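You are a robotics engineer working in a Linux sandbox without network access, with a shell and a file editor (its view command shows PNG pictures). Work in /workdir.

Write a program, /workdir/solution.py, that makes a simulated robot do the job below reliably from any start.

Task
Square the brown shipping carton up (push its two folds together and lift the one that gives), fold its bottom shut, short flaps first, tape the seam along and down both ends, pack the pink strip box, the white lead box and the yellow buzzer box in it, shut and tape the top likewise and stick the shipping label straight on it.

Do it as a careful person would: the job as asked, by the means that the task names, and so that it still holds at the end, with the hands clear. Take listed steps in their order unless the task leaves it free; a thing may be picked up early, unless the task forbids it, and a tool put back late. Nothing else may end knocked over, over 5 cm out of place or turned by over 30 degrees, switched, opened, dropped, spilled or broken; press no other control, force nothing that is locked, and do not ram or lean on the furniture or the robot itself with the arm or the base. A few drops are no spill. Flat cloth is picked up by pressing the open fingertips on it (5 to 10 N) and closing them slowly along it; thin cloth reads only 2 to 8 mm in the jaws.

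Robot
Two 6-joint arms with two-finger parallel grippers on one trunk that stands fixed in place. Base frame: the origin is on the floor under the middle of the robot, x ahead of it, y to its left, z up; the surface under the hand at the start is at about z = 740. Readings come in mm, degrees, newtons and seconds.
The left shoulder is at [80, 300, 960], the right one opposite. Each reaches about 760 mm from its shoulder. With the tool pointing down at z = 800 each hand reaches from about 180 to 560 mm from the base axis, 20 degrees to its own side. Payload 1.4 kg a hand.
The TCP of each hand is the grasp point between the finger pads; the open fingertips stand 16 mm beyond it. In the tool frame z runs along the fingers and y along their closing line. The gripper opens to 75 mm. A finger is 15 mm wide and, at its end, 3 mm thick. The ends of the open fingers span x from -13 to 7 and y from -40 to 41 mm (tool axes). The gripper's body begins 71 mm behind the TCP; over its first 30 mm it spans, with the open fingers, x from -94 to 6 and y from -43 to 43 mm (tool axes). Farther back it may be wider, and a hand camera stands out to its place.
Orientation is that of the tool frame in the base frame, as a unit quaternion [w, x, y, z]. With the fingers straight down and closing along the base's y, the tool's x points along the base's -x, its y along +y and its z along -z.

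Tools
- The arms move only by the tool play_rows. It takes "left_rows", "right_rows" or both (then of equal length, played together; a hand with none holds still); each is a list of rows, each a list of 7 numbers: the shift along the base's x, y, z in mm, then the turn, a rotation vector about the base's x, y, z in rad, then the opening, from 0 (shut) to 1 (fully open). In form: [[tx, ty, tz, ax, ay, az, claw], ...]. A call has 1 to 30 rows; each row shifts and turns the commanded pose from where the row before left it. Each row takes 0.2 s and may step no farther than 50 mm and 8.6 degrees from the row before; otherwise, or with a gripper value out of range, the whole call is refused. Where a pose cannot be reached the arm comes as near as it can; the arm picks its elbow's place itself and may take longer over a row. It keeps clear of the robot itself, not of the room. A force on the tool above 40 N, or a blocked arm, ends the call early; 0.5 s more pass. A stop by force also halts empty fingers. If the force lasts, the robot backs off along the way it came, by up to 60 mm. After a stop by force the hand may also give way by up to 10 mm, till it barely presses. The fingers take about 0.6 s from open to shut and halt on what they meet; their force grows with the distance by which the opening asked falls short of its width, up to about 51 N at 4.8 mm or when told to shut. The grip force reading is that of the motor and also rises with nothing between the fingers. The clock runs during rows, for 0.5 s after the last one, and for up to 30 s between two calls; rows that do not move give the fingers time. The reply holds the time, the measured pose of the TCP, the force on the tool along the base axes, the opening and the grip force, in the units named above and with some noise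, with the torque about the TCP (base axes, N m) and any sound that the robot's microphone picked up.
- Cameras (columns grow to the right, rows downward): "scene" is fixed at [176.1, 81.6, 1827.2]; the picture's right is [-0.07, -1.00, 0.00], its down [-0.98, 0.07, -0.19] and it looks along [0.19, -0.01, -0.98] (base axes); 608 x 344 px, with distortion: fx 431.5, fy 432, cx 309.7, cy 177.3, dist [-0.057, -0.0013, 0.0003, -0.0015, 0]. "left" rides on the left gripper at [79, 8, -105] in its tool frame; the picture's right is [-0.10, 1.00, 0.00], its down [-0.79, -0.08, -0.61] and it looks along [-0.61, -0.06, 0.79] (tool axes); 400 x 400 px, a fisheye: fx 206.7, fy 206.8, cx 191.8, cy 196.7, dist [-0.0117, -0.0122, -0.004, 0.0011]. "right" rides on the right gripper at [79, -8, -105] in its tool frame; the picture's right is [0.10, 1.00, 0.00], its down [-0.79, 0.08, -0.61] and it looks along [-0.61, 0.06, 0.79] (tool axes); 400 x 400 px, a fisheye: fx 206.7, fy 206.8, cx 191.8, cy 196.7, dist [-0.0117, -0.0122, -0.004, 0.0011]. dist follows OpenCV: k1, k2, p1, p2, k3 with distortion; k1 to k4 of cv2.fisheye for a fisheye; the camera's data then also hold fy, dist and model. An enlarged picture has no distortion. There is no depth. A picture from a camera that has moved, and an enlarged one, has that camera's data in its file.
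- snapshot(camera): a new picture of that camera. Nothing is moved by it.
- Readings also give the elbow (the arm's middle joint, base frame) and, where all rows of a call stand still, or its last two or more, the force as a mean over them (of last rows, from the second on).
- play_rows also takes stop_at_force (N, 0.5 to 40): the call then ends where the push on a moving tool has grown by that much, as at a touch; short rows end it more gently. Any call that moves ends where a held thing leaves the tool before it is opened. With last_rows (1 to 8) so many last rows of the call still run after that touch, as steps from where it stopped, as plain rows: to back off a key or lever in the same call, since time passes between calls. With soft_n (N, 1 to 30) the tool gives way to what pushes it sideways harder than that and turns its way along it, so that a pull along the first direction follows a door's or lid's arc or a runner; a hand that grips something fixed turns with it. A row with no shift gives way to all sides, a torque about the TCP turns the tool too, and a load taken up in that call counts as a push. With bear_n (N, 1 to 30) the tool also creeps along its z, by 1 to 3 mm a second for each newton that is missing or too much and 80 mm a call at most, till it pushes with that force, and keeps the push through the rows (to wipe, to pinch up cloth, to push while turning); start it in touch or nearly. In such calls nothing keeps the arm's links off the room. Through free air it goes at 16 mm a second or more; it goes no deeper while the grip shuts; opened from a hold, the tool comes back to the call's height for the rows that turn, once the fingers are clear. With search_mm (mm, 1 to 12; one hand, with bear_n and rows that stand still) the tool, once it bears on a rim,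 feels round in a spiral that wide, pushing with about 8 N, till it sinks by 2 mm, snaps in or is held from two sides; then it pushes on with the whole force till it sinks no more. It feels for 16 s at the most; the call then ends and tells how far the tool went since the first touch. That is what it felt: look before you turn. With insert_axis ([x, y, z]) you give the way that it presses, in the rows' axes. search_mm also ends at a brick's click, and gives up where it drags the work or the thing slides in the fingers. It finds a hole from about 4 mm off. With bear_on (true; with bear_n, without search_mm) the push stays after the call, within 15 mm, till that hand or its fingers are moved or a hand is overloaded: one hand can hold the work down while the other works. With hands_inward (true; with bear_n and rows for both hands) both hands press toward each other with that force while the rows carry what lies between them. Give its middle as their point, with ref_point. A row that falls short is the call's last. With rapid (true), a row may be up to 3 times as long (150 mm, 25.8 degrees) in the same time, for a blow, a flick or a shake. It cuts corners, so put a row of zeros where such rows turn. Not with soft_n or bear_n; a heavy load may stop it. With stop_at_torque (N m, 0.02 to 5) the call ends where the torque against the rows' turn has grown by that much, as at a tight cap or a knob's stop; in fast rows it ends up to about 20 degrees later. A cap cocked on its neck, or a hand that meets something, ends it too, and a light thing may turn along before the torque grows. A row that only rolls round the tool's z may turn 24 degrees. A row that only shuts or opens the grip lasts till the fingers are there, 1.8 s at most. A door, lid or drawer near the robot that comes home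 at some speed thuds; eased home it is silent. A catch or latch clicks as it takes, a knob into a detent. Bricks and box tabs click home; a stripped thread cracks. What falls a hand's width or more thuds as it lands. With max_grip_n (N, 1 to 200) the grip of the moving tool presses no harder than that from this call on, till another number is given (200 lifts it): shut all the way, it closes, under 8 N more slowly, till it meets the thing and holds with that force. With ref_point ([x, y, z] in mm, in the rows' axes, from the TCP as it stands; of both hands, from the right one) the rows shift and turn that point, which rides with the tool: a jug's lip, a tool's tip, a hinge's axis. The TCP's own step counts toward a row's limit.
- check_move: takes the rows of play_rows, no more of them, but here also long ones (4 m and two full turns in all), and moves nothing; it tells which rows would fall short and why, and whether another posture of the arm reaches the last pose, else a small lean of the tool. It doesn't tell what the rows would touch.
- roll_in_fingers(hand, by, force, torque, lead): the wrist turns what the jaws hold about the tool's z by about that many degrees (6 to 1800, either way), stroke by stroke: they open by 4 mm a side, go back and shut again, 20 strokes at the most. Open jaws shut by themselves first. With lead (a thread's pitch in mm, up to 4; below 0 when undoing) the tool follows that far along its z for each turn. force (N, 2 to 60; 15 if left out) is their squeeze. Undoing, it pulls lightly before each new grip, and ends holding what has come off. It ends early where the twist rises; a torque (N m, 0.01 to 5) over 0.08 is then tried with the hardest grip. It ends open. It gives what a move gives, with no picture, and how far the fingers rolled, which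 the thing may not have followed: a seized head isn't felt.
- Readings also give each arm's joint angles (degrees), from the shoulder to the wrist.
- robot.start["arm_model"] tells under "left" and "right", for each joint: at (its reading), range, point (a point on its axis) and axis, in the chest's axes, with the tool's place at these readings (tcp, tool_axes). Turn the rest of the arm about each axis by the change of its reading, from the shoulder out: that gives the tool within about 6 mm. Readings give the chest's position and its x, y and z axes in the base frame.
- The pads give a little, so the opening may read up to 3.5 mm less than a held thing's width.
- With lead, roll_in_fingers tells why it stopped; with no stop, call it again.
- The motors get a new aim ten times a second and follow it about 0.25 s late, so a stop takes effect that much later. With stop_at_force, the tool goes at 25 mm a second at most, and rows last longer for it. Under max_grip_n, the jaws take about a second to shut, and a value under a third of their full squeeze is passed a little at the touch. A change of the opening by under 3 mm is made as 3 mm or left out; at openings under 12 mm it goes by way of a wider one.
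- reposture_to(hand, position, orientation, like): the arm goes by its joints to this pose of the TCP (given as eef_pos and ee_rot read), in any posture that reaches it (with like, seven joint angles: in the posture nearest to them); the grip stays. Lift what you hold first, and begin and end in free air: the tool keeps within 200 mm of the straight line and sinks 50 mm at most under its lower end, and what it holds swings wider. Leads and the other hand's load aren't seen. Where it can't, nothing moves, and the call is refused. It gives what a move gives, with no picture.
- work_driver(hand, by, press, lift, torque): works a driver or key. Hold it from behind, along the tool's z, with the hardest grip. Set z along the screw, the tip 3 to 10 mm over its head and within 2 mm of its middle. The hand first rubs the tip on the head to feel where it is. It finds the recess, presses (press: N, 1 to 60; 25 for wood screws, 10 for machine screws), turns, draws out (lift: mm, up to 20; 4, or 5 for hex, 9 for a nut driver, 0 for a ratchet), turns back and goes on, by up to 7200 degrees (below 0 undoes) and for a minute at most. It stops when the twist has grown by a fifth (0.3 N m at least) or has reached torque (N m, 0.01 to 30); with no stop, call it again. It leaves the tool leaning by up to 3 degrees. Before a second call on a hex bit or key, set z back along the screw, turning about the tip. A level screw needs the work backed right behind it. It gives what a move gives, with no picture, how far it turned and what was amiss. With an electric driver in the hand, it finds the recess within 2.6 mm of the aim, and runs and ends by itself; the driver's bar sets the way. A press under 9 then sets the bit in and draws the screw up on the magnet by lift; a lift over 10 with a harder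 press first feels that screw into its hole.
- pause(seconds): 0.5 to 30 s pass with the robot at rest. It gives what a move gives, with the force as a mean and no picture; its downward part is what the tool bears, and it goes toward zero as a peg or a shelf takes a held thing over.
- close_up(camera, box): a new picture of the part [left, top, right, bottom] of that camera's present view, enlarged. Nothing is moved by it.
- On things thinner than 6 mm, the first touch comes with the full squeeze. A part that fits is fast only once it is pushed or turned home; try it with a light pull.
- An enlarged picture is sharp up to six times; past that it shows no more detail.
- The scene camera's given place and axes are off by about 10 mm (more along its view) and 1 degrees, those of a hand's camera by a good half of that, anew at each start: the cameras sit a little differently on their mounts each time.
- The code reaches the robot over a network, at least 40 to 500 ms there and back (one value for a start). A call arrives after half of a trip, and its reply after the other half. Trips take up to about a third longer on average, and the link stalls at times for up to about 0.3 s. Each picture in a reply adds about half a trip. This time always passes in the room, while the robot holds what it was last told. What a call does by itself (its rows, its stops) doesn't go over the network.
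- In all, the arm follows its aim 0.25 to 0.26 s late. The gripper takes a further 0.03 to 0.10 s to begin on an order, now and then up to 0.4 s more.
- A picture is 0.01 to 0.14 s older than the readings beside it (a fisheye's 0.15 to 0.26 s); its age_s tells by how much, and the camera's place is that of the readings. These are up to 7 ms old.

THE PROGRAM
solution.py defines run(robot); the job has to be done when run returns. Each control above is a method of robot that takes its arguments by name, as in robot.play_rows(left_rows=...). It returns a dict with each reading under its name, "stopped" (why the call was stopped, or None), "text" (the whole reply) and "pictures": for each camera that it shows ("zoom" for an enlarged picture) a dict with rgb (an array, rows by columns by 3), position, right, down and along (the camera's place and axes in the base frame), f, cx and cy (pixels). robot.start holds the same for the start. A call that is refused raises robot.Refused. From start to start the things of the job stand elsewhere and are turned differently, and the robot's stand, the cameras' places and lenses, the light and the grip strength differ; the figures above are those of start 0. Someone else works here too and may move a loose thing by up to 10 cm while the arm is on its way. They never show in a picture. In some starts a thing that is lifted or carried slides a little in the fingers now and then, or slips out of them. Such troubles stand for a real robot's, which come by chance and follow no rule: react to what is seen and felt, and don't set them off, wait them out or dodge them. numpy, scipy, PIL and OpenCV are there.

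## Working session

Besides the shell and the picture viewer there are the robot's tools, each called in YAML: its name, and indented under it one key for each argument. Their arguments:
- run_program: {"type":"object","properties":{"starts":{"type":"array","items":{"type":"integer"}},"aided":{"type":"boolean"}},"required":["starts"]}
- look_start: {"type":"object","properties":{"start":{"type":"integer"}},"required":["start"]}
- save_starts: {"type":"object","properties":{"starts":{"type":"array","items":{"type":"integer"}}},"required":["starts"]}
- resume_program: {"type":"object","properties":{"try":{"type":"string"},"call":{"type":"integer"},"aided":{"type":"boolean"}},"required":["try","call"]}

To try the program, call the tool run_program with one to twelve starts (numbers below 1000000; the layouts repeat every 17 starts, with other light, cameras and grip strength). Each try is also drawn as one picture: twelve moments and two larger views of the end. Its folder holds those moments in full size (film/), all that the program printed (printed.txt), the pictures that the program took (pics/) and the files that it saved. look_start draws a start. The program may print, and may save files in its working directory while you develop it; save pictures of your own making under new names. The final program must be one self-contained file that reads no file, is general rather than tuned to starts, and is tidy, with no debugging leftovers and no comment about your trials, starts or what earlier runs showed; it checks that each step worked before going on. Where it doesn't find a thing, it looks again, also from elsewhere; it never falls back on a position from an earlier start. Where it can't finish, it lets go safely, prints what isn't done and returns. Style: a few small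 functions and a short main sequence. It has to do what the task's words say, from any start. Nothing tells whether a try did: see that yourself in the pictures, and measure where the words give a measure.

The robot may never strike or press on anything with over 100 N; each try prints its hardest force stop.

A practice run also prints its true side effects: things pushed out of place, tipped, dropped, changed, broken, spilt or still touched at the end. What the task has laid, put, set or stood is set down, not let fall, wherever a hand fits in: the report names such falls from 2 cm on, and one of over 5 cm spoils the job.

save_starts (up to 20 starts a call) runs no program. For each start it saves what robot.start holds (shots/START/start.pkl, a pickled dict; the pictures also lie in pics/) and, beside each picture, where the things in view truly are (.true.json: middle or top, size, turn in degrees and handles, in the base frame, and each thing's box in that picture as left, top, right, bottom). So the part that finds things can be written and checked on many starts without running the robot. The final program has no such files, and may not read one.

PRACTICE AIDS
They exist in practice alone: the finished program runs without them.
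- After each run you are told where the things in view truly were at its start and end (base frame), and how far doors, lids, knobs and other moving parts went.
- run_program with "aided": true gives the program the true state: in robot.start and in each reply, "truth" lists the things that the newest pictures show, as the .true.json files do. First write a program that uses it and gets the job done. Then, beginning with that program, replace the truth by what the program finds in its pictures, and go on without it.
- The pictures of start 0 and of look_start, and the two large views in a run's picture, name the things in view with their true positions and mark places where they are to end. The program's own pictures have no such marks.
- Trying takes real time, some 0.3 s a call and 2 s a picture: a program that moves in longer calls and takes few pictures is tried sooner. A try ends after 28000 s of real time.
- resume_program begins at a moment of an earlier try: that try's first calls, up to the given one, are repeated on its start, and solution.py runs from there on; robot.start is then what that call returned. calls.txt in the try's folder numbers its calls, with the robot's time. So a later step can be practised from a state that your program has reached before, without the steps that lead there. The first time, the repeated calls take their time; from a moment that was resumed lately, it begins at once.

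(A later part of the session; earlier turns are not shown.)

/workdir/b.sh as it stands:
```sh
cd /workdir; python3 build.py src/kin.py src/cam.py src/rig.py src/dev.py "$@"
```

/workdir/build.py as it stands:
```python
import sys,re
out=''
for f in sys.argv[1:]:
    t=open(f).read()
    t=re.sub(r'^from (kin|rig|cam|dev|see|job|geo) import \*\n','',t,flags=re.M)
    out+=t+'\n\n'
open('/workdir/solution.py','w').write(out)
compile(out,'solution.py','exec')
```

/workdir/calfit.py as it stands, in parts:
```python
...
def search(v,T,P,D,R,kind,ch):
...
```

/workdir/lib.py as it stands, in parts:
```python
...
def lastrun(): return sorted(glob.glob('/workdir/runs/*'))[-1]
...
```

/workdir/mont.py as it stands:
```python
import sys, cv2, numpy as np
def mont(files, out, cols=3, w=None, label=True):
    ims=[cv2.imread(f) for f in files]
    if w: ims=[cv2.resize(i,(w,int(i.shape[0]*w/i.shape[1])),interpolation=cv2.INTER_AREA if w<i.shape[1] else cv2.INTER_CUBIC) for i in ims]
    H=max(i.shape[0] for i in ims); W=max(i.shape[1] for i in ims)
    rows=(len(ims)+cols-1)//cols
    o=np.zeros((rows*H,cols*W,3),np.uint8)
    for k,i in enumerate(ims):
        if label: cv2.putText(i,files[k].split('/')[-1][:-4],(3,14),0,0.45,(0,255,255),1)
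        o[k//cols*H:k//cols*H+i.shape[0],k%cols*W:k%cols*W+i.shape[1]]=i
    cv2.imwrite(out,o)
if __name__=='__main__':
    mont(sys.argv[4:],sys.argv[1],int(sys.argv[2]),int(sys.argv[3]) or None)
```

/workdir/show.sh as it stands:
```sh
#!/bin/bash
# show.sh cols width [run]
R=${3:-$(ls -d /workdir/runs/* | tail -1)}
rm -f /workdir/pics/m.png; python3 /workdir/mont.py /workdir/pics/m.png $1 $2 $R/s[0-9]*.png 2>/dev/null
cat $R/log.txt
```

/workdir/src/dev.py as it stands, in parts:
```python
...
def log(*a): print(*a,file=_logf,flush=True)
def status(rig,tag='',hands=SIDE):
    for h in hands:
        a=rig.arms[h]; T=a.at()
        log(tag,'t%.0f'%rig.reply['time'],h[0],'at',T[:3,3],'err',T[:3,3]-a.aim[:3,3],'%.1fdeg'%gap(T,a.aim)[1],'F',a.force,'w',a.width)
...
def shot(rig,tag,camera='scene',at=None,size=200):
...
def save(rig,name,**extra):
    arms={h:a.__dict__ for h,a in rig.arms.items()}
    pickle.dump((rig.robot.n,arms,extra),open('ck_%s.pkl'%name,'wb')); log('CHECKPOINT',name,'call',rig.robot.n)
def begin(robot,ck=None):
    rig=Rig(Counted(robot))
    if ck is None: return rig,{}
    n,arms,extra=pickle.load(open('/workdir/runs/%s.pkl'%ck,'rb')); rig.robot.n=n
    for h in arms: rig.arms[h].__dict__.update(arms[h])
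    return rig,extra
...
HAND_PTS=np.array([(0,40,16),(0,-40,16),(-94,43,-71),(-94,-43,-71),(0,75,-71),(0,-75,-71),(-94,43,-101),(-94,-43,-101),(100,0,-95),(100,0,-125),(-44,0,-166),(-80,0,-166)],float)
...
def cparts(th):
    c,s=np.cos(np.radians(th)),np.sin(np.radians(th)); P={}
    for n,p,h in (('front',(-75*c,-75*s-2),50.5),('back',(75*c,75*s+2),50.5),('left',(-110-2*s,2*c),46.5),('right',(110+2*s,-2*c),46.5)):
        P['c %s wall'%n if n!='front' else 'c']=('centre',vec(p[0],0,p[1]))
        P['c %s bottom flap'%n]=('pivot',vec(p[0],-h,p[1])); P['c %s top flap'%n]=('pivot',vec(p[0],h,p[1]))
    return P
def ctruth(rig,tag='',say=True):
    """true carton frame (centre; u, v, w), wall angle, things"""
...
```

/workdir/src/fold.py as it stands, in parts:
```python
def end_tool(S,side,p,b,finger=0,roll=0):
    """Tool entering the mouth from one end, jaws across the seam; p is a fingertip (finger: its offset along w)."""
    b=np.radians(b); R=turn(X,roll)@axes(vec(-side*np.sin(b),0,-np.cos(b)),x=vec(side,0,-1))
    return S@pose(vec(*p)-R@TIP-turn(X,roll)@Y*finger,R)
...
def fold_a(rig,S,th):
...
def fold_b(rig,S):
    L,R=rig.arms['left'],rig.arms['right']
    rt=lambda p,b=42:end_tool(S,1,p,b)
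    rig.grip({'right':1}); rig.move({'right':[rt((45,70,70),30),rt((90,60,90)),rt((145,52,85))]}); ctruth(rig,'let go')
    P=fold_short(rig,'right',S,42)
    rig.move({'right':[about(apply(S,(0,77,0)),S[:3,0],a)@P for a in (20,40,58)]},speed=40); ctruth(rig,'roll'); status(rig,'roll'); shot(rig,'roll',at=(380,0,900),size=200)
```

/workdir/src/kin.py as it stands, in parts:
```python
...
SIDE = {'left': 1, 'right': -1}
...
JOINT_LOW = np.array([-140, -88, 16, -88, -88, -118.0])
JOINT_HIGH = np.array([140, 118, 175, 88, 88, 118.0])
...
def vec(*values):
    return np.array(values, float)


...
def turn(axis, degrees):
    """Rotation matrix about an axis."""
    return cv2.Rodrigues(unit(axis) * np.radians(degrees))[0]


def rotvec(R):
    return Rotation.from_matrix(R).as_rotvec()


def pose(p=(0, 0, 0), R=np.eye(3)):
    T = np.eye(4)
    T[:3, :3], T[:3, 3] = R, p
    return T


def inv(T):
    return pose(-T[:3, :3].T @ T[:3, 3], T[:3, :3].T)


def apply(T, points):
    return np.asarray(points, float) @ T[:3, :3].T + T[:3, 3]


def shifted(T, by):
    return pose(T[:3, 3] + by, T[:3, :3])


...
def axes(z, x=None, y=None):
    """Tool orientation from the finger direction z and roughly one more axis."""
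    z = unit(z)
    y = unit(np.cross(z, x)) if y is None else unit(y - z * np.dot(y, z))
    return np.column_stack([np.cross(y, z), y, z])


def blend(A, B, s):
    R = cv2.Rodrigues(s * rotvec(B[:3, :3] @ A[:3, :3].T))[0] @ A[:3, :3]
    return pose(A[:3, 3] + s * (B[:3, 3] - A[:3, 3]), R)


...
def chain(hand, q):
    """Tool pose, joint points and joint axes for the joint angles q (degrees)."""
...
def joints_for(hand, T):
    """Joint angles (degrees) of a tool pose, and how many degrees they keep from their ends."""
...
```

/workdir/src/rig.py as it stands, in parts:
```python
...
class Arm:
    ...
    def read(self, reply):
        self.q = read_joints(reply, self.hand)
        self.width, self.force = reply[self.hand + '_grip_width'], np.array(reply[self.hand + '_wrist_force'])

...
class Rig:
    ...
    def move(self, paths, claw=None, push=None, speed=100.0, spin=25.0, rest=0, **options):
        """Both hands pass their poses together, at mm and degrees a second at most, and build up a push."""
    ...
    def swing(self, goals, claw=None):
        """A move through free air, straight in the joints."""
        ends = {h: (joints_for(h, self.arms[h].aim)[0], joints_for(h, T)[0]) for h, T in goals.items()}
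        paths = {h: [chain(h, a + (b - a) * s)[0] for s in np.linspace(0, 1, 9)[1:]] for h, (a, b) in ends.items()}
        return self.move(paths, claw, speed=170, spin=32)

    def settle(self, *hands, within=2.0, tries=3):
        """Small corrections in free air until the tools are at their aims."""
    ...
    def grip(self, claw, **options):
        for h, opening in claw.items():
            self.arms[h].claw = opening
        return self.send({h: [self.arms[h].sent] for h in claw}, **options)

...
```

resume_program:
  try: "037_start0"
  call: 25
  aided: true

```text
start 0: the program ran to its end; ended at 111 s after 70 calls; force stops 0; side effects: none; picture: runs/042_start0/film.png
truly, at the start (base frame, mm): pink strip box middle [420.0, 270.0, 758.0], turned 171.0 degrees; brown shipping carton inside top [348.0, 84.0, 818.0], turned -87.0 degrees; white lead box middle [317.0, 406.0, 759.0], turned -175.0 degrees; yellow buzzer box middle [477.0, 471.0, 757.0], turned 65.0 degrees; shipping label middle [613.0, -229.0, 815.0], turned -101.0 degrees; brown shipping carton back bottom flap middle [311.0, -68.0, 751.0], turned to 0.0 degrees (shut 90.0, open 0.0); brown shipping carton front bottom flap middle [303.0, 81.0, 742.0], turned to 0.0 degrees (shut 90.0, open 0.0); brown shipping carton left bottom flap middle [306.0, 117.0, 748.0], turned to 0.0 degrees (shut 90.0, open 0.0); brown shipping carton back wall middle [400.0, -64.0, 751.0], turned to 178.0 degrees (shut 90.0, open 0.0); brown shipping carton left wall middle [390.0, 121.0, 748.0], turned to 2.0 degrees (shut 90.0, open 0.0); brown shipping carton back top flap middle [489.0, -59.0, 751.0], turned to 0.0 degrees (shut 90.0, open 0.0); brown shipping carton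 front top flap middle [481.0, 91.0, 742.0], turned to 0.0 degrees (shut 90.0, open 0.0); brown shipping carton left top flap middle [475.0, 126.0, 748.0], turned to 0.0 degrees (shut 90.0, open 0.0)
truly, at the end (base frame, mm): brown shipping carton middle [417.0, 87.0, 742.0], turned -103.0 degrees; pink strip box middle [420.0, 270.0, 758.0], turned 171.0 degrees; brown shipping carton inside top [373.0, 97.0, 818.0], turned -103.0 degrees; white lead box middle [317.0, 406.0, 759.0], turned -175.0 degrees; yellow buzzer box middle [477.0, 471.0, 757.0], turned 65.0 degrees; shipping label middle [613.0, -229.0, 815.0], turned -101.0 degrees; brown shipping carton back top flap middle [471.0, -75.0, 778.0], turned to -1.1 degrees (shut 90.0, open 0.0); brown shipping carton right top flap middle [459.0, -111.0, 758.0], turned to 0.8 degrees (shut 90.0, open 0.0); brown shipping carton back wall middle [385.0, -56.0, 777.0], turned to 167.8 degrees (shut 90.0, open 0.0); brown shipping carton right wall middle [376.0, -92.0, 758.0], turned to 12.2 degrees (shut 90.0, open 0.0); brown shipping carton back bottom flap middle [298.0, -37.0, 783.0], turned to -9.1 degrees (shut 90.0, open 0.0); brown shipping carton left bottom flap middle [342.0, 142.0, 761.0], turned to 0.0 degrees (shut 90.0, open 0.0); brown shipping carton front bottom flap middle [330.0, 106.0, 742.0], turned to 0.8 degrees (shut 90.0, open 0.0); brown shipping carton right bottom flap middle [294.0, -74.0, 757.0], turned to -0.3 degrees (shut 90.0, open 0.0); brown shipping carton left wall middle [425.0, 123.0, 761.0], turned to 12.2 degrees (shut 90.0, open 0.0); label feeder middle [638.0, -234.0, 777.0], turned -101.0 degrees
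truly, parts that move: brown shipping carton back bottom flap turns from 90 (shut) to 0 (open) degrees: 0 at the start, -16.6 to 0 on the way, -9.1 at the end; brown shipping carton front bottom flap turns from 90 (shut) to 0 (open) degrees: 0 at the start, -3.5 to 1.6 on the way, 0.8 at the end; brown shipping carton left bottom flap turns from 90 (shut) to 0 (open) degrees: 0 at the start, -1.2 to 5.1 on the way, 0 at the end; brown shipping carton back wall turns from 90 (shut) to 0 (open) degrees: 178 at the start, 146.4 to 178 on the way, 167.8 at the end; brown shipping carton left wall turns from 90 (shut) to 0 (open) degrees: 2 at the start, 2 to 33.6 on the way, 12.2 at the end; brown shipping carton back top flap turns from 90 (shut) to 0 (open) degrees: 0 at the start, -3.6 to 0 on the way, -1.1 at the end; brown shipping carton front top flap turns from 90 (shut) to 0 (open) degrees: 0 at the start, 0 to 12.2 on the way, 1.5 at the end; brown shipping carton left top flap turns from 90 (shut) to 0 (open) degrees: 0 at the start, -9.5 to 0 on the way, -7.4 at the end
```

```bash
cd /workdir && ./show.sh 3 560 | cut -c1-200
```

```text
    th=29  | c [395.3 -40.9 780.5] yaw -82.7 uz 0.00 v [ 0.99  0.13 -0.  ] 
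STOP stopped in row 28 (right hand): the arm was blocked (arm near the robot's body); the commanded pose is now the measured one
STOP ["right hand out of reach, approached as far as the arm can: row 3 (row 3: the arm would meet the robot's body; short by 8.0 mm and 0.0 degrees)"]
under t43 r at [ 270.  -121.   848.1] err [0. 0. 0.] 0.0deg F [-1.1  0.8  2.7] w 74.4
   under th=29  | c [395.3 -40.9 780.5] yaw -82.7 uz 0.00 v [ 0.99  0.13 -0.  ] 
   36 th=34  | c [419.5 -33.3 789.1] yaw -79.9 uz -0.00 v [ 0.98  0.18 -0.04] 
   0 th=20 bB=-16 bT=-1 lT=-1 rT=1 | c [434.6 -19.9 815.7] yaw -80.7 uz -0.01 v [ 0.9   0.15 -0.4 ] 
shut t48 r at [351.6 -98.5 903.4] err [4.2 4.3 3.4] 2.7deg F [ 0.   1.  -2.2] w 2.8
UNREACHABLE right [452. -30. 984.] (array([ 33.6,  52.5,  25.9,  91.4,  14.9, -55.1]), np.float64(-3.402348219366914))
   hang th=19 bB=-10 lT=-2 rT=1 | c [471.1  29.8 868.1] yaw -89.5 uz 0.00 v [ 0.26  0.   -0.96] 
hang t51 r at [ 476.8  -30.7 1001. ] err [24.8 -0.7 16.9] 8.1deg F [-4.3 -4.2  2.2] w 2.8
   down th=9 bB=-12 lT=-2 rT=1 | c [463.   32.  865.2] yaw -90.1 uz 0.00 v [ 0.24 -0.   -0.97] 
down t55 r at [451.4 -35.1 982. ] err [-0.6 -5.  12. ] 1.3deg F [-5.6 -6.2  3.1] w 2.8
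CHECKPOINT stood call 41
    th=9 bB=-12 lT=-2 rT=1 | c [463.   32.  865.2] yaw -90.1 uz 0.00 v [ 0.24 -0.   -0.97] 
   wall th=23 bB=-15 bT=-4 fT=12 lT=-10 | c [445.2  -7.3 864.5] yaw -74.5 uz -0.00 v [ 0.29  0.08 -0.95] 
wall t68 l at [370.9 107.1 910.8] err [34.2 39.8  4.3] 10.6deg F [-4.6 22.4  6.2] w 75.0
wall t68 r at [462.8 -63.3 987.5] err [ 10.8 -33.3  17.5] 7.9deg F [ -1.5 -12.3  10.9] w 6.6
   half th=16 bB=-11 bT=-1 fB=-1 fT=6 rT=1 | c [452.   16.2 866.2] yaw -89.7 uz -0.00 v [ 0.24  0.   -0.97] 
half t76 l at [343.8  47.8 969.7] err [-3.4 -1.8 -7.6] 1.6deg F [1.2 1.5 1.8] w 74.6
   short th=15 bB=-10 bT=-1 fT=6 rT=1 | c [452.8  16.5 866.2] yaw -89.9 uz -0.00 v [ 0.22  0.   -0.97] 
short t81 l at [342.4  37.4 924.4] err [-4.8  4.  -4.5] 1.3deg F [ 3.7 -0.7  0. ] w 74.6
   pinch th=15 bB=-10 bT=-1 fT=6 rT=1 | c [453.   16.5 866.2] yaw -90.0 uz -0.00 v [ 0.23  0.   -0.97] 
pinch t86 l at [319.1  34.8 931.4] err [-3.1  1.  -0.1] 0.7deg F [ 1.3  1.  -2.4] w 0.0
CHECKPOINT a call 69
   let go th=24 bB=-11 bT=-1 fT=2 rT=1 | c [420.6  21.7 858.8] yaw -95.8 uz 0.00 v [ 0.62 -0.06 -0.78] 
   half th=24 bB=-11 bT=-1 fT=2 rT=1 | c [420.7  21.5 858.8] yaw -95.5 uz 0.00 v [ 0.63 -0.06 -0.78] 
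half t97 r at [ 447.4 -125.3  973.3] err [-3.8  7.5 -5.4] 2.7deg F [ 1.  -0.7  0.9] w 75.0
   short th=22 bB=-11 bT=-1 fT=2 rT=1 | c [419.2  21.  857.2] yaw -95.4 uz -0.00 v [ 0.63 -0.06 -0.78] 
short t102 r at [ 449.2 -117.7  933.3] err [-2.1 -1.1  3.1] 0.4deg F [ 3.9 -0.4 -0.6] w 75.0
   pinch th=22 bB=-11 bT=-1 fT=2 rT=1 | c [419.3  20.9 857.2] yaw -95.3 uz -0.00 v [ 0.63 -0.06 -0.78] 
pinch t107 r at [ 474.1 -118.4  921.9] err [ -2.1  -1.4 -10.9] 1.2deg F [ 3.3  0.1 -0.4] w 0.0
   roll th=21 bB=-9 bT=-1 fT=2 rT=1 | c [409.   16.7 786.9] yaw -102.6 uz -0.06 v [ 0.97 -0.21 -0.13] 
roll t111 l at [319.5  31.9 935.1] err [-2.7 -1.9  3.6] 0.5deg F [ 0.4 -0.7 -1.2] w 0.0
roll t111 r at [ 438.  -128.5  874.1] err [-25.6 -11.4 -51.8] 10.9deg F [ 0.2 -0.8  2. ] w 0.0
CHECKPOINT b call 95
```

View /workdir/pics/m.png

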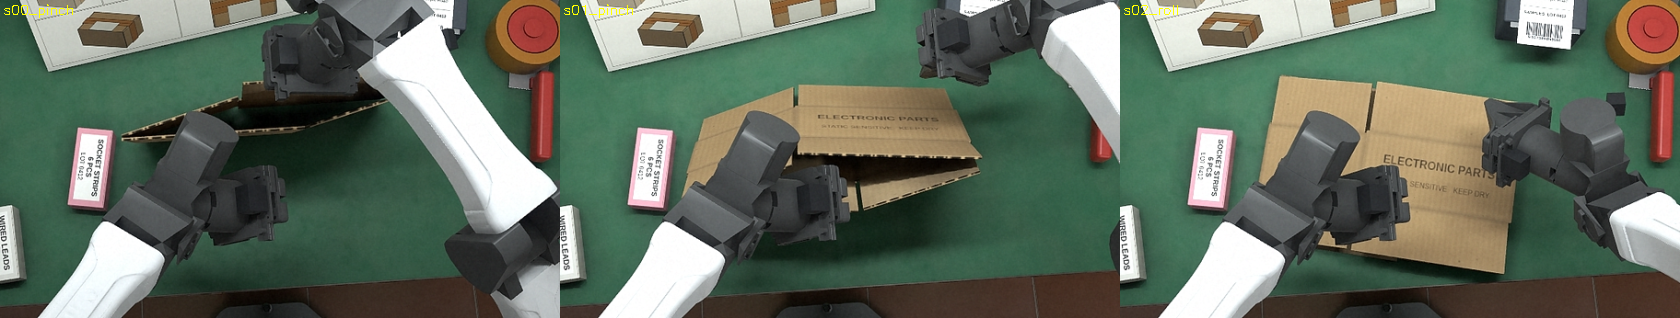

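```bash
cd /workdir && cat > src/e16.py <<'E'
def run(robot):
    rig,ex=begin(robot); rng=np.random.default_rng(2); out=[]
    for h in ('right','left'):
        o='left' if h=='right' else 'right'
        rig.swing({o:chain(o,vec(50*SIDE[o],0,95,80,0,0))[0],h:chain(h,vec(-20*SIDE[h],10,95,70,0,0))[0]}); q0=joints_for(h,rig.arms[h].sent)[0]; n=0
        while n<450:
            q=rng.uniform(JOINT_LOW+3,JOINT_HIGH-3); q[0]=rng.uniform(-85,50)*SIDE[h]
            T=chain(h,q)[0]; P=apply(T,HAND_PTS)
            if not(T[2,2]<0.1 and 745<T[2,3]<1080 and 90<P[:,0].min()<230 and P[:,2].min()>735 and T[0,3]>170): continue
            if np.abs(joints_for(h,T)[0]-q).max()>1: continue
            c=float(rng.integers(2)); prev=rig.arms[h].sent; rows=[]
            for s in np.linspace(0,1,7)[1:]:
                B=chain(h,q0+s*(q-q0))[0]; rows.append(np.r_[B[:3,3]-prev[:3,3],rotvec(B[:3,:3]@prev[:3,:3].T),c].tolist()); prev=B
            try: out.append((h,q,c,robot.check_move(**{h+'_rows':rows})['text'])); n+=1
            except robot.Refused as e: pass
    pickle.dump(out,open('chk.pkl','wb')); log(len(out))
E
./b.sh src/e16.py
```

```text
(no output)
```

run_program:
  starts: [0]
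  aided: true

```text
start 0: the program ran to its end; ended at 96 s after 902 calls; force stops 0; side effects: none; picture: runs/043_start0/film.png
truly, at the start (base frame, mm): pink strip box middle [420.0, 270.0, 758.0], turned 171.0 degrees; brown shipping carton inside top [348.0, 84.0, 818.0], turned -87.0 degrees; white lead box middle [317.0, 406.0, 759.0], turned -175.0 degrees; yellow buzzer box middle [477.0, 471.0, 757.0], turned 65.0 degrees; shipping label middle [613.0, -229.0, 815.0], turned -101.0 degrees; brown shipping carton back bottom flap middle [311.0, -68.0, 751.0], turned to 0.0 degrees (shut 90.0, open 0.0); brown shipping carton front bottom flap middle [303.0, 81.0, 742.0], turned to 0.0 degrees (shut 90.0, open 0.0); brown shipping carton left bottom flap middle [306.0, 117.0, 748.0], turned to 0.0 degrees (shut 90.0, open 0.0); brown shipping carton back wall middle [400.0, -64.0, 751.0], turned to 178.0 degrees (shut 90.0, open 0.0); brown shipping carton left wall middle [390.0, 121.0, 748.0], turned to 2.0 degrees (shut 90.0, open 0.0); brown shipping carton back top flap middle [489.0, -59.0, 751.0], turned to 0.0 degrees (shut 90.0, open 0.0); brown shipping carton front top flap middle [481.0, 91.0, 742.0], turned to 0.0 degrees (shut 90.0, open 0.0); brown shipping carton left top flap middle [475.0, 126.0, 748.0], turned to 0.0 degrees (shut 90.0, open 0.0)
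truly, at the end (base frame, mm): pink strip box middle [420.0, 270.0, 758.0], turned 171.0 degrees; brown shipping carton inside top [348.0, 84.0, 818.0], turned -87.0 degrees; white lead box middle [317.0, 406.0, 759.0], turned -175.0 degrees; yellow buzzer box middle [477.0, 471.0, 757.0], turned 65.0 degrees; shipping label middle [613.0, -229.0, 815.0], turned -101.0 degrees; brown shipping carton left bottom flap middle [306.0, 117.0, 748.0], turned to 0.0 degrees (shut 90.0, open 0.0); brown shipping carton left wall middle [390.0, 121.0, 748.0], turned to 2.0 degrees (shut 90.0, open 0.0); brown shipping carton front bottom flap middle [303.0, 81.0, 742.0], turned to 0.0 degrees (shut 90.0, open 0.0); brown shipping carton left top flap middle [475.0, 126.0, 748.0], turned to 0.0 degrees (shut 90.0, open 0.0); brown shipping carton front top flap middle [481.0, 91.0, 742.0], turned to 0.0 degrees (shut 90.0, open 0.0); brown shipping carton back wall middle [400.0, -64.0, 751.0], turned to 178.0 degrees (shut 90.0, open 0.0); brown shipping carton back bottom flap middle [311.0, -68.0, 751.0], turned to 0.0 degrees (shut 90.0, open 0.0); brown shipping carton back top flap middle [489.0, -59.0, 751.0], turned to 0.0 degrees (shut 90.0, open 0.0); brown shipping carton right bottom flap middle [317.0, -103.0, 744.0], turned to -0.0 degrees (shut 90.0, open 0.0); brown shipping carton right wall middle [402.0, -99.0, 744.0], turned to 2.0 degrees (shut 90.0, open 0.0); brown shipping carton right top flap middle [487.0, -94.0, 744.0], turned to -0.0 degrees (shut 90.0, open 0.0)
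truly, parts that move: brown shipping carton back bottom flap turns from 90 (shut) to 0 (open) degrees: 0 at the start, 0 to 0 on the way, 0 at the end; brown shipping carton front bottom flap turns from 90 (shut) to 0 (open) degrees: 0 at the start, 0 to 0 on the way, 0 at the end; brown shipping carton left bottom flap turns from 90 (shut) to 0 (open) degrees: 0 at the start, 0 to 0 on the way, 0 at the end; brown shipping carton back wall turns from 90 (shut) to 0 (open) degrees: 178 at the start, 178 to 178 on the way, 178 at the end; brown shipping carton left wall turns from 90 (shut) to 0 (open) degrees: 2 at the start, 2 to 2 on the way, 2 at the end; brown shipping carton back top flap turns from 90 (shut) to 0 (open) degrees: 0 at the start, 0 to 0 on the way, 0 at the end; brown shipping carton front top flap turns from 90 (shut) to 0 (open) degrees: 0 at the start, 0 to 0 on the way, 0 at the end; brown shipping carton left top flap turns from 90 (shut) to 0 (open) degrees: 0 at the start, 0 to 0 on the way, 0 at the end
```

```bash
cd /workdir && python3 - <<'E'
from lib import *
import re,collections
D=pickle.load(open(lastrun()+'/chk.pkl','rb'))
c=collections.Counter(re.sub(r'[-\d.]+','#',t)[:110] for _,_,_,t in D)
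for k,n in c.most_common(12): print(n,k)
E
```

```text
751 every row is in reach
57 right hand would fall short: row # (row #: the arm would meet the robot's body; short by # mm and # degrees; n
46 left hand would fall short: row # (row #: the arm would meet the robot's body; short by # mm and # degrees; no
19 left hand would fall short: row #, # (row #: the arm would meet the robot's body; short by # mm and # degrees;
16 right hand would fall short: row #, # (row #: the arm would meet the robot's body; short by # mm and # degrees
3 left hand would fall short: row #, #, # (row #: the arm would meet the robot's body; short by # mm and # degre
2 right hand would fall short: row #, #, # (row #: the arm would meet the robot's body; short by # mm and # degr
2 right hand would fall short: row # (row #: the arm would meet the other arm; short by # mm and # degrees; no c
2 left hand would fall short: row # (row #: the arm would meet the other arm; short by # mm and # degrees; no cl
1 right hand would fall short: row # (row #: the arm would meet the robot's body; short by # mm and # degrees; a
1 left hand would fall short: row # (row #: the arm would meet the robot's body; short by # mm and # degrees; an
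```

```bash
cd /workdir && cat > t2.py <<'E'
from lib import *
import re
from scipy.optimize import minimize
D=[d for d in pickle.load(open('runs/043_start0/chk.pkl','rb')) if 'other arm' not in d[3]]
lab=np.array(['body' in d[3] for d in D]); short=np.array([float(re.search(r'short by ([\d.]+)',d[3]).group(1)) if l else 0 for d,l in zip(D,lab)])
multi=np.array([bool(re.search(r'row \d, ',d[3])) for d in D])
Ts=[chain(h,q) for h,q,c,t in D]
names='cam f1 f2 b1 b2 r1 r2 mot wr wl fore stalk'.split()
def pts(k):
    h,q,c,_=D[k]; T,P,_=Ts[k]; s=SIDE[h]; w=38+37*c
    return np.vstack([apply(T,[(79,8*s,-105),(-10,w,-75),(-10,-w,-75),(-94,43,-85),(-94,-43,-85),(-70,w,-75),(-70,-w,-75),(-44,0,-120)]),P[4],P[3],(P[3]+P[2])/2,apply(T,(30,0,-120))])
A=np.array([pts(k) for k in range(len(D))])
def sd(p,x,z0,z1):
    d=np.stack([p[...,0]-x,np.abs(p[...,1])-420,np.maximum(p[...,2]-z1,z0-p[...,2])],-1); return np.linalg.norm(np.maximum(d,0),axis=-1)+np.minimum(d.max(-1),0)
def base(p): 
    d=np.stack([np.hypot(p[...,0]-60,np.abs(p[...,1])-300)-40,np.maximum(p[...,2]-1000,880-p[...,2])],-1); return np.linalg.norm(np.maximum(d,0),axis=-1)+np.minimum(d.max(-1),0)
def clr(x):
    r=x[3:]; return np.minimum(sd(A,*x[:3]),base(A))-r
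def cost(x):
    c=clr(x).min(1); y=np.where(lab,-1,1); return np.logaddexp(0,-y*c/3).sum()+(((c+short)[lab&~multi]/12)**2).clip(0,4).sum()*.3+((x[3:]-15)**2).sum()/2000
x=np.r_[150,820,900,[15]*12]
for _ in range(3): x=minimize(cost,x,method='Powell').x
c=clr(x); m=c.min(1); print(x[:3],dict(zip(names,x[3:].round())))
print('miss',np.sort(m[lab])[-12:],'false',np.sort(m[~lab])[:12]); print(np.bincount(c.argmin(1)[lab],minlength=12))
for k in np.where(lab&(m>6))[0]: print(D[k][0],D[k][1],A[k][c[k].argmin()],names[c[k].argmin()],m[k],short[k])
E
python3 t2.py
```

```text
[156.43 830.35 842.82] {'cam': np.float64(40.0), 'f1': np.float64(31.0), 'f2': np.float64(37.0), 'b1': np.float64(31.0), 'b2': np.float64(31.0), 'r1': np.float64(11.0), 'r2': np.float64(26.0), 'mot': np.float64(15.0), 'wr': np.float64(44.0), 'wl': np.float64(54.0), 'fore': np.float64(15.0), 'stalk': np.float64(31.0)}
miss [ 7.43  7.72  9.67 10.23 17.49 21.72 23.85 27.81 29.1  29.2  47.58 52.38] false [-17.48 -13.01 -12.81 -11.72 -10.67  -9.54  -9.2   -7.62  -7.58  -7.49  -7.25  -7.21]
[52 18 16 15 11  3  5  0 15  6  0  4]
right [ 77.62  64.06  60.93   3.59 -13.7  -46.71] [150.58 321.25 881.45] b1 7.16902931205712 16.0
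right [ 56.55  63.96  60.53  69.97  68.82 -93.03] [233.01  92.74 859.59] f1 47.5826730244394 10.0
right [ 20.16 -21.51 162.44  25.68  24.05 -61.49] [ 194.2  -332.97  870.46] cam 6.744449850886454 28.0
right [ -4.9  -36.05 143.7   45.45 -60.27  29.56] [ 143.11 -333.82  971.49] cam 9.666112241447358 14.0
right [ 68.97  45.26 104.98  55.05 -81.34  74.92] [193.63 -72.27 800.36] cam 7.721463184084911 16.0
right [ 35.82  33.73 125.93  31.13  66.05 -67.32] [207.39 -99.11 855.59] f1 21.723301891936853 21.0
right [ 10.68 -19.22 152.09  46.68  -6.28 -38.53] [ 138.67 -375.83  960.03] cam 29.20337715324667 20.0
right [-17.15   4.8  149.46  43.81  30.24  94.73] [ 161.52 -330.32  883.74] b2 10.22903488908359 3.0
left [ 18.45   2.16 140.18  64.22  13.43 -99.84] [181.26 321.79 926.75] f1 52.380062093550094 30.0
left [-10.35   8.94 143.4   45.49 -67.46  11.89] [126.56 243.21 946.05] cam 7.426928691942912 5.0
left [ 10.55  11.07 140.98  48.34  14.95  33.43] [190.37 335.48 892.8 ] f2 23.84885270241731 25.0
left [ 10.16 -70.74 158.4   22.7   35.87 -10.55] [148.82 340.35 956.34] cam 17.491162142563844 29.0
left [-14.81  36.47 124.98  62.49 -40.17 101.59] [219.06 229.37 857.68] f2 27.805104917308284 14.0
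left [ 41.22 -26.94 165.37  19.54   5.93 -72.88] [163.72 375.21 879.71] f1 6.786328481231347 22.0
left [ 21.9   16.86 136.3   45.69  19.65 -59.05] [200.99 380.02 882.87] f1 29.096657211845322 9.0
```

```bash
cd /workdir && python3 - <<'E'
s=open('t2.py').read()
s=s.replace("w=38+37*c","w=75").replace("(-10,w,-75),(-10,-w,-75)","(-10,w,-85),(-10,-w,-85)").replace("(-70,w,-75),(-70,-w,-75)","(-75,w,-85),(-75,-w,-85)")
s=s.replace("def base(p): ","def base(p,r0,z1): ").replace("-300)-40,np.maximum(p[...,2]-1000","-300)-r0,np.maximum(p[...,2]-z1")
s=s.replace("r=x[3:]; return np.minimum(sd(A,*x[:3]),base(A))-r","r=x[5:]; return np.minimum(sd(A,*x[:3]),base(A,*x[3:5]))-r").replace("x[3:]-15","x[5:]-15").replace("150,820,900,","150,820,870,50,1000,").replace("print(x[:3],dict(zip(names,x[3:].round())))","print(x[:5],list(zip(names,x[5:].astype(int).tolist())))")
open('t2.py','w').write(s)
E
python3 t2.py
```

```text
[159.52 763.32 863.15  65.58 979.47] [('cam', 18), ('f1', 17), ('f2', 5), ('b1', 14), ('b2', 12), ('r1', -1), ('r2', -1), ('mot', 14), ('wr', 36), ('wl', 40), ('fore', 14), ('stalk', 15)]
miss [ 5.73  6.79  7.05  7.85  8.11 12.19 13.28 13.55 29.27 37.5  39.82 45.34] false [-31.35 -23.94 -17.71 -11.47  -9.64  -9.17  -9.09  -9.04  -8.51  -6.66  -5.42  -5.23]
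[49 23 15 12 11  6  4  0 18  4  0  3]
right [-25.46  32.12 165.24 -62.36 -43.43 -54.96] [ 172.92 -437.75  855.14] stalk 6.793044698209933 64.0
right [ 56.55  63.96  60.53  69.97  68.82 -93.03] [221.91  57.73 870.55] f1 45.33618103885368 10.0
right [ 35.82  33.73 125.93  31.13  66.05 -67.32] [ 184.75 -119.58  878.78] f1 12.193316759217069 21.0
right [ 28.46 -79.49 171.81  16.36 -34.68   1.7 ] [ 151.93 -293.91  902.48] cam 7.852213960611039 22.0
right [-17.15   4.8  149.46  43.81  30.24  94.73] [ 161.52 -330.32  883.74] b2 8.112593075725908 3.0
left [ 18.45   2.16 140.18  64.22  13.43 -99.84] [156.51 304.6  950.44] f1 13.55009658345265 30.0
left [ 10.55  11.07 140.98  48.34  14.95  33.43] [178.11 300.22 901.49] f2 37.50352441277847 25.0
left [-26.63  -8.79 154.89  49.68  58.22  15.41] [137.73 301.06 901.18] f2 7.04826426877668 5.0
left [ 10.16 -70.74 158.4   22.7   35.87 -10.55] [148.82 340.35 956.34] cam 13.275075651134472 29.0
left [-14.81  36.47 124.98  62.49 -40.17 101.59] [198.84 247.27 884.88] f2 39.820093445338664 14.0
left [ 21.9   16.86 136.3   45.69  19.65 -59.05] [172.43 384.23 908.09] f1 29.27006402706101 9.0
```

```bash
cd /workdir && cat >> lib.py <<'E'
HP=np.array([(79,8,-105),(79,-8,-105),(-10,85,-85),(-10,-85,-85),(-75,75,-85),(-75,-75,-85),(-94,43,-85),(-94,-43,-85),(0,0,0)],float)
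def selfclear(h,T):
    q=joints_for(h,T)[0]; _,P,_=chain(h,q); p=np.vstack([apply(T,HP),P[3:5]]); r=np.r_[[22]*8,5,42,40]
    d=np.stack([p[:,0]-160,p[:,2]-872],-1); a=np.linalg.norm(np.maximum(d,0),axis=1)+np.minimum(d.max(1),0)
    b=np.hypot(np.hypot(p[:,0]-60,np.abs(p[:,1])-300).clip(70)-70,(p[:,2]-990).clip(0))
    return (np.minimum(a,b)-r).min()
def margin(h,T): return joints_for(h,T)[1]
E
cat > t1.py <<'E'
from lib import *
for xc,yc in ((390,10),(420,40),(420,-20)):
    C=pose((xc,yc,740),turn(Z,-90)); u,v=C[:3,0],C[:3,1]
    for up in (-60,-10):
      row=[]
      for b in (15,25,35):
        best=None; bb=np.radians(b)
        for g in range(0,70,5):
            gg=np.radians(g); f=v*np.cos(gg)-Z*np.sin(gg)
            p=apply(C,(up,-50.5,156))-f*52
            T=pose(p,axes(f*np.cos(bb)+u*np.sin(bb),x=-u)); T2=shifted(T,-48*T[:3,2])
            if min(margin('left',T),margin('left',T2))>4 and selfclear('left',T2)>5: best=g;break
        E=[int(margin('left',pose((x,20-up,985),axes(-Z*np.cos(bb)+u*np.sin(bb),x=-u)))) for x in (440,460,480)]
        row.append((b,best,E))
      print(xc,yc,up,row)
E
python3 t1.py
```

```text
390 10 -60 [(15, 30, [4, -1, -15]), (25, 30, [13, 9, 3]), (35, 30, [21, 18, 13])]
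390 10 -10 [(15, 30, [-3, -18, -29]), (25, 30, [11, 5, -9]), (35, 30, [22, 18, 13])]
420 40 -60 [(15, 30, [4, -1, -15]), (25, 30, [13, 9, 3]), (35, 30, [21, 18, 13])]
420 40 -10 [(15, 30, [-3, -18, -29]), (25, 30, [11, 5, -9]), (35, 25, [22, 18, 13])]
420 -20 -60 [(15, 30, [4, -1, -15]), (25, 30, [13, 9, 3]), (35, 25, [21, 18, 13])]
420 -20 -10 [(15, 30, [-3, -18, -29]), (25, 30, [11, 5, -9]), (35, 25, [22, 18, 13])]
```

```bash
cd /workdir && cat > src/stand.py <<'E'
def stand0(rig,K,th,goal,g=28,b=32,up=-30):
    L,R=rig.arms['left'],rig.arms['right']; u,v=K[:3,0],K[:3,1]
    B=K@pose(cparts(th)['c back wall'][1]); edge=apply(B,(up,-127.5,0)); hinge=apply(B,(up,-50.5,0))
    gg,bb=np.radians([g,b]); f=v*np.cos(gg)-Z*np.sin(gg); n=v*np.sin(gg)+Z*np.cos(gg)
    Rt=axes(f*np.cos(bb)+u*np.sin(bb),x=-u)
    P=lambda off,deep:pose(edge+f*deep+n*off,Rt)
    rig.move({'left':shifted(L.aim,-35*u+15*Z)},push={'left':0*Z}); rig.move({'left':shifted(L.aim,-40*u+170*Z)})
    rig.swing({'left':shifted(P(8,-30),-60*u+25*Z)},claw={'left':60/75}); rig.move({'left':P(8,-30)}); rig.settle('left')
    rig.move({'left':[P(10,5),P(22,18)]},speed=50); rig.settle('left'); status(rig,'under',['left']); ctruth(rig,'under'); shot(rig,'under',at=(330,0,880),size=200)
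    A=pose(hinge-f*52,Rt)
    rig.move({'left':blend(P(22,18),A,.6)},claw={'left':40/75},speed=60)
    if not rig.move({'left':A},claw={'left':0},speed=60,rest=2): rig.move({'left':A},claw={'left':0})
    ctruth(rig,'0'); status(rig,'shut')
    rig.move({'right':shifted(R.aim,30*u+40*Z)},push={'right':0*Z},speed=60); rig.move({'right':shifted(R.aim,130*u+40*Z)}); ctruth(rig,'free')
    H=inv(pose(hinge-u*up,np.column_stack([u,f,n])))@A
    G=goal@pose((0,-50.5,77)); Bq=shifted(G@H,22*Z)
    rig.move({'left':[shifted(blend(A,Bq,s),Z*30*np.sin(np.pi*s)) for s in np.linspace(0,1,7)[1:]]}); ctruth(rig,'hang'); status(rig,'hang',['left'])
    rig.move({'left':G@H},speed=30,push={'left':-3*Z}); ctruth(rig,'down'); status(rig,'down',['left'])
    rig.move({'left':L.aim},push={'left':0*Z}); rig.grip({'left':40/75}); ctruth(rig,'open')
    rig.move({'left':[shifted(L.aim,-35*u+40*Z),shifted(L.aim,-90*u+60*Z),shifted(L.aim,-200*u+40*Z-40*v)]})
def upended(x,y,yaw=-90,z=867.5):
    u=turn(Z,yaw)@X; return pose((x,y,z),np.column_stack([u,-Z,np.cross(u,-Z)]))
def hold_back(rig,S):
    t=lambda p:end_tool(S,1,p,32)
    rig.swing({'right':t((60,77,100))},claw={'right':50/75}); rig.settle('right'); rig.move({'right':t((10,77,40))},speed=60); rig.settle('right'); rig.grip({'right':0}); status(rig,'back',['right'])
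E
cat > src/e15.py <<'E'
def run(robot):
    rig,ex=begin(robot,'018_start0/ck_sq'); L,R=rig.arms['left'],rig.arms['right']
    K,th,T=ctruth(rig)
    stand0(rig,K,th,upended(385,-25)); save(rig,'stood')
    K,th,T=ctruth(rig,'stood'); shot(rig,'stood',at=(380,0,900),size=200); B=apply(K,cparts(th)['c back wall'][1]); Rz=np.column_stack([K[:3,0],K[:3,2],-K[:3,1]]); Rz=turn(Z,np.degrees(np.arctan2(Rz[1,0],Rz[0,0])))
    S=pose(vec(*B[:2],918)-77*Rz[:,1],Rz)
    if th<35 or K[2,1]>-.98: return
    hold_back(rig,S); save(rig,'held',S=S,th=th)
    fold_a(rig,S,th); save(rig,'a',S=S); fold_b(rig,S); save(rig,'b',S=S)
E
./b.sh src/stand.py src/fold.py src/e15.py
```

```text
(no output)
```

resume_program:
  try: "018_start0"
  call: 20
  aided: true

```text
start 0: the program ran to its end; ended at 63 s after 29 calls; force stops 0; side effects: ship carton front top is still touched; picture: runs/044_start0/film.png
truly, at the start (base frame, mm): pink strip box middle [420.0, 270.0, 758.0], turned 171.0 degrees; brown shipping carton inside top [348.0, 84.0, 818.0], turned -87.0 degrees; white lead box middle [317.0, 406.0, 759.0], turned -175.0 degrees; yellow buzzer box middle [477.0, 471.0, 757.0], turned 65.0 degrees; shipping label middle [613.0, -229.0, 815.0], turned -101.0 degrees; brown shipping carton back bottom flap middle [311.0, -68.0, 751.0], turned to 0.0 degrees (shut 90.0, open 0.0); brown shipping carton front bottom flap middle [303.0, 81.0, 742.0], turned to 0.0 degrees (shut 90.0, open 0.0); brown shipping carton left bottom flap middle [306.0, 117.0, 748.0], turned to 0.0 degrees (shut 90.0, open 0.0); brown shipping carton back wall middle [400.0, -64.0, 751.0], turned to 178.0 degrees (shut 90.0, open 0.0); brown shipping carton left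 wall middle [390.0, 121.0, 748.0], turned to 2.0 degrees (shut 90.0, open 0.0); brown shipping carton back top flap middle [489.0, -59.0, 751.0], turned to 0.0 degrees (shut 90.0, open 0.0); brown shipping carton front top flap middle [481.0, 91.0, 742.0], turned to 0.0 degrees (shut 90.0, open 0.0); brown shipping carton left top flap middle [475.0, 126.0, 748.0], turned to 0.0 degrees (shut 90.0, open 0.0)
truly, at the end (base frame, mm): brown shipping carton middle [235.0, -132.0, 809.0], turned 5.0 degrees; pink strip box middle [420.0, 270.0, 758.0], turned 171.0 degrees; brown shipping carton inside top [286.0, -172.0, 870.0], turned 5.0 degrees; white lead box middle [317.0, 406.0, 759.0], turned -175.0 degrees; yellow buzzer box middle [477.0, 471.0, 757.0], turned 65.0 degrees; shipping label middle [613.0, -229.0, 815.0], turned -101.0 degrees; brown shipping carton back bottom flap middle [394.0, -206.0, 819.0], turned to 0.0 degrees (shut 90.0, open 0.0); red tape gun middle [542.0, -391.0, 769.0], turned -10.0 degrees; brown shipping carton back wall middle [386.0, -117.0, 819.0], turned to 139.8 degrees (shut 90.0, open 0.0); brown shipping carton right bottom flap middle [405.0, -201.0, 745.0], turned to 0.3 degrees (shut 90.0, open 0.0); brown shipping carton left bottom flap middle [232.0, -217.0, 883.0], turned to 0.0 degrees (shut 90.0, open 0.0); label feeder middle [638.0, -234.0, 777.0], turned -101.0 degrees; brown shipping carton front bottom flap middle [244.0, -220.0, 810.0], turned to 1.3 degrees (shut 90.0, open 0.0); brown shipping carton left wall middle [224.0, -133.0, 883.0], turned to 40.2 degrees (shut 90.0, open 0.0); brown shipping carton back top flap middle [378.0, -29.0, 819.0], turned to -0.9 degrees (shut 90.0, open 0.0); brown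 shipping carton left top flap middle [216.0, -48.0, 882.0], turned to 1.3 degrees (shut 90.0, open 0.0)
truly, parts that move: brown shipping carton back bottom flap turns from 90 (shut) to 0 (open) degrees: 0 at the start, 0 to 0 on the way, 0 at the end; brown shipping carton front bottom flap turns from 90 (shut) to 0 (open) degrees: 0 at the start, 0 to 1.3 on the way, 1.3 at the end; brown shipping carton left bottom flap turns from 90 (shut) to 0 (open) degrees: 0 at the start, 0 to 0 on the way, 0 at the end; brown shipping carton back wall turns from 90 (shut) to 0 (open) degrees: 178 at the start, 93 to 178 on the way, 139.8 at the end; brown shipping carton left wall turns from 90 (shut) to 0 (open) degrees: 2 at the start, 2 to 87 on the way, 40.2 at the end; brown shipping carton back top flap turns from 90 (shut) to 0 (open) degrees: 0 at the start, -0.9 to 0 on the way, -0.9 at the end; brown shipping carton front top flap turns from 90 (shut) to 0 (open) degrees: 0 at the start, 0 to 0.2 on the way, 0.2 at the end; brown shipping carton left top flap turns from 90 (shut) to 0 (open) degrees: 0 at the start, -0.7 to 1.3 on the way, 1.3 at the end
```

```bash
cd /workdir && ./show.sh 3 560 | cut -c1-200
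```

```text
    th=87  | c [390.7   5.1 819.5] yaw -83.0 uz -0.01 v [ 0.99  0.12 -0.  ] 
under t46 l at [286.2  16.6 907.8] err [-1.  -0.7  0.2] 0.3deg F [-1.2 -0.3 -3. ] w 60.2
   under th=40 lT=1 | c [ 310.4 -124.5  814. ] yaw 5.4 uz -0.61 v [-0.09  1.   -0.  ] 
   0 th=40 lT=1 | c [ 310.4 -124.5  814. ] yaw 5.4 uz -0.61 v [-0.09  1.   -0.  ] 
shut t48 l at [290.9  16.1 921.5] err [-1.1 -1.8  0.4] 0.4deg F [-0.4 -0.1 -3.2] w 0.0
shut t48 r at [ 404.1 -122.3  898.1] err [-3.3  9.3 -1.7] 1.7deg F [ 1.6  0.5 -0.3] w 12.2
UNREACHABLE right [ 426.8 -290.4  978. ] (array([-12.7,  42.5,  56.6,  95.7,  38.6, -23. ]), np.float64(-7.701366176169799))
   free th=40 lT=1 | c [ 310.4 -124.5  814. ] yaw 5.3 uz -0.61 v [-0.09  1.   -0.  ] 
   hang th=40 fB=1 lT=1 | c [ 310.3 -124.5  814. ] yaw 5.3 uz -0.61 v [-0.09  1.   -0.  ] 
hang t56 l at [466.8   4.2 993.1] err [ 4.5 -1.1  0.9] 1.4deg F [-6.2  2.7 -3. ] w 0.0
   down th=40 lT=1 | c [ 310.3 -124.5  814. ] yaw 5.3 uz -0.61 v [-0.09  1.   -0.  ] 
down t57 l at [456.1   9.3 960.2] err [ -6.2   4.  -10. ] 2.5deg F [ 3.5 -2.6  1.8] w 0.0
   open th=40 lT=1 | c [ 310.3 -124.5  814. ] yaw 5.3 uz -0.61 v [-0.09  1.   -0.  ] 
CHECKPOINT stood call 47
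   stood th=40 fB=1 | c [ 310.3 -124.6  814. ] yaw 5.4 uz -0.61 v [-0.09  1.   -0.  ] 
```

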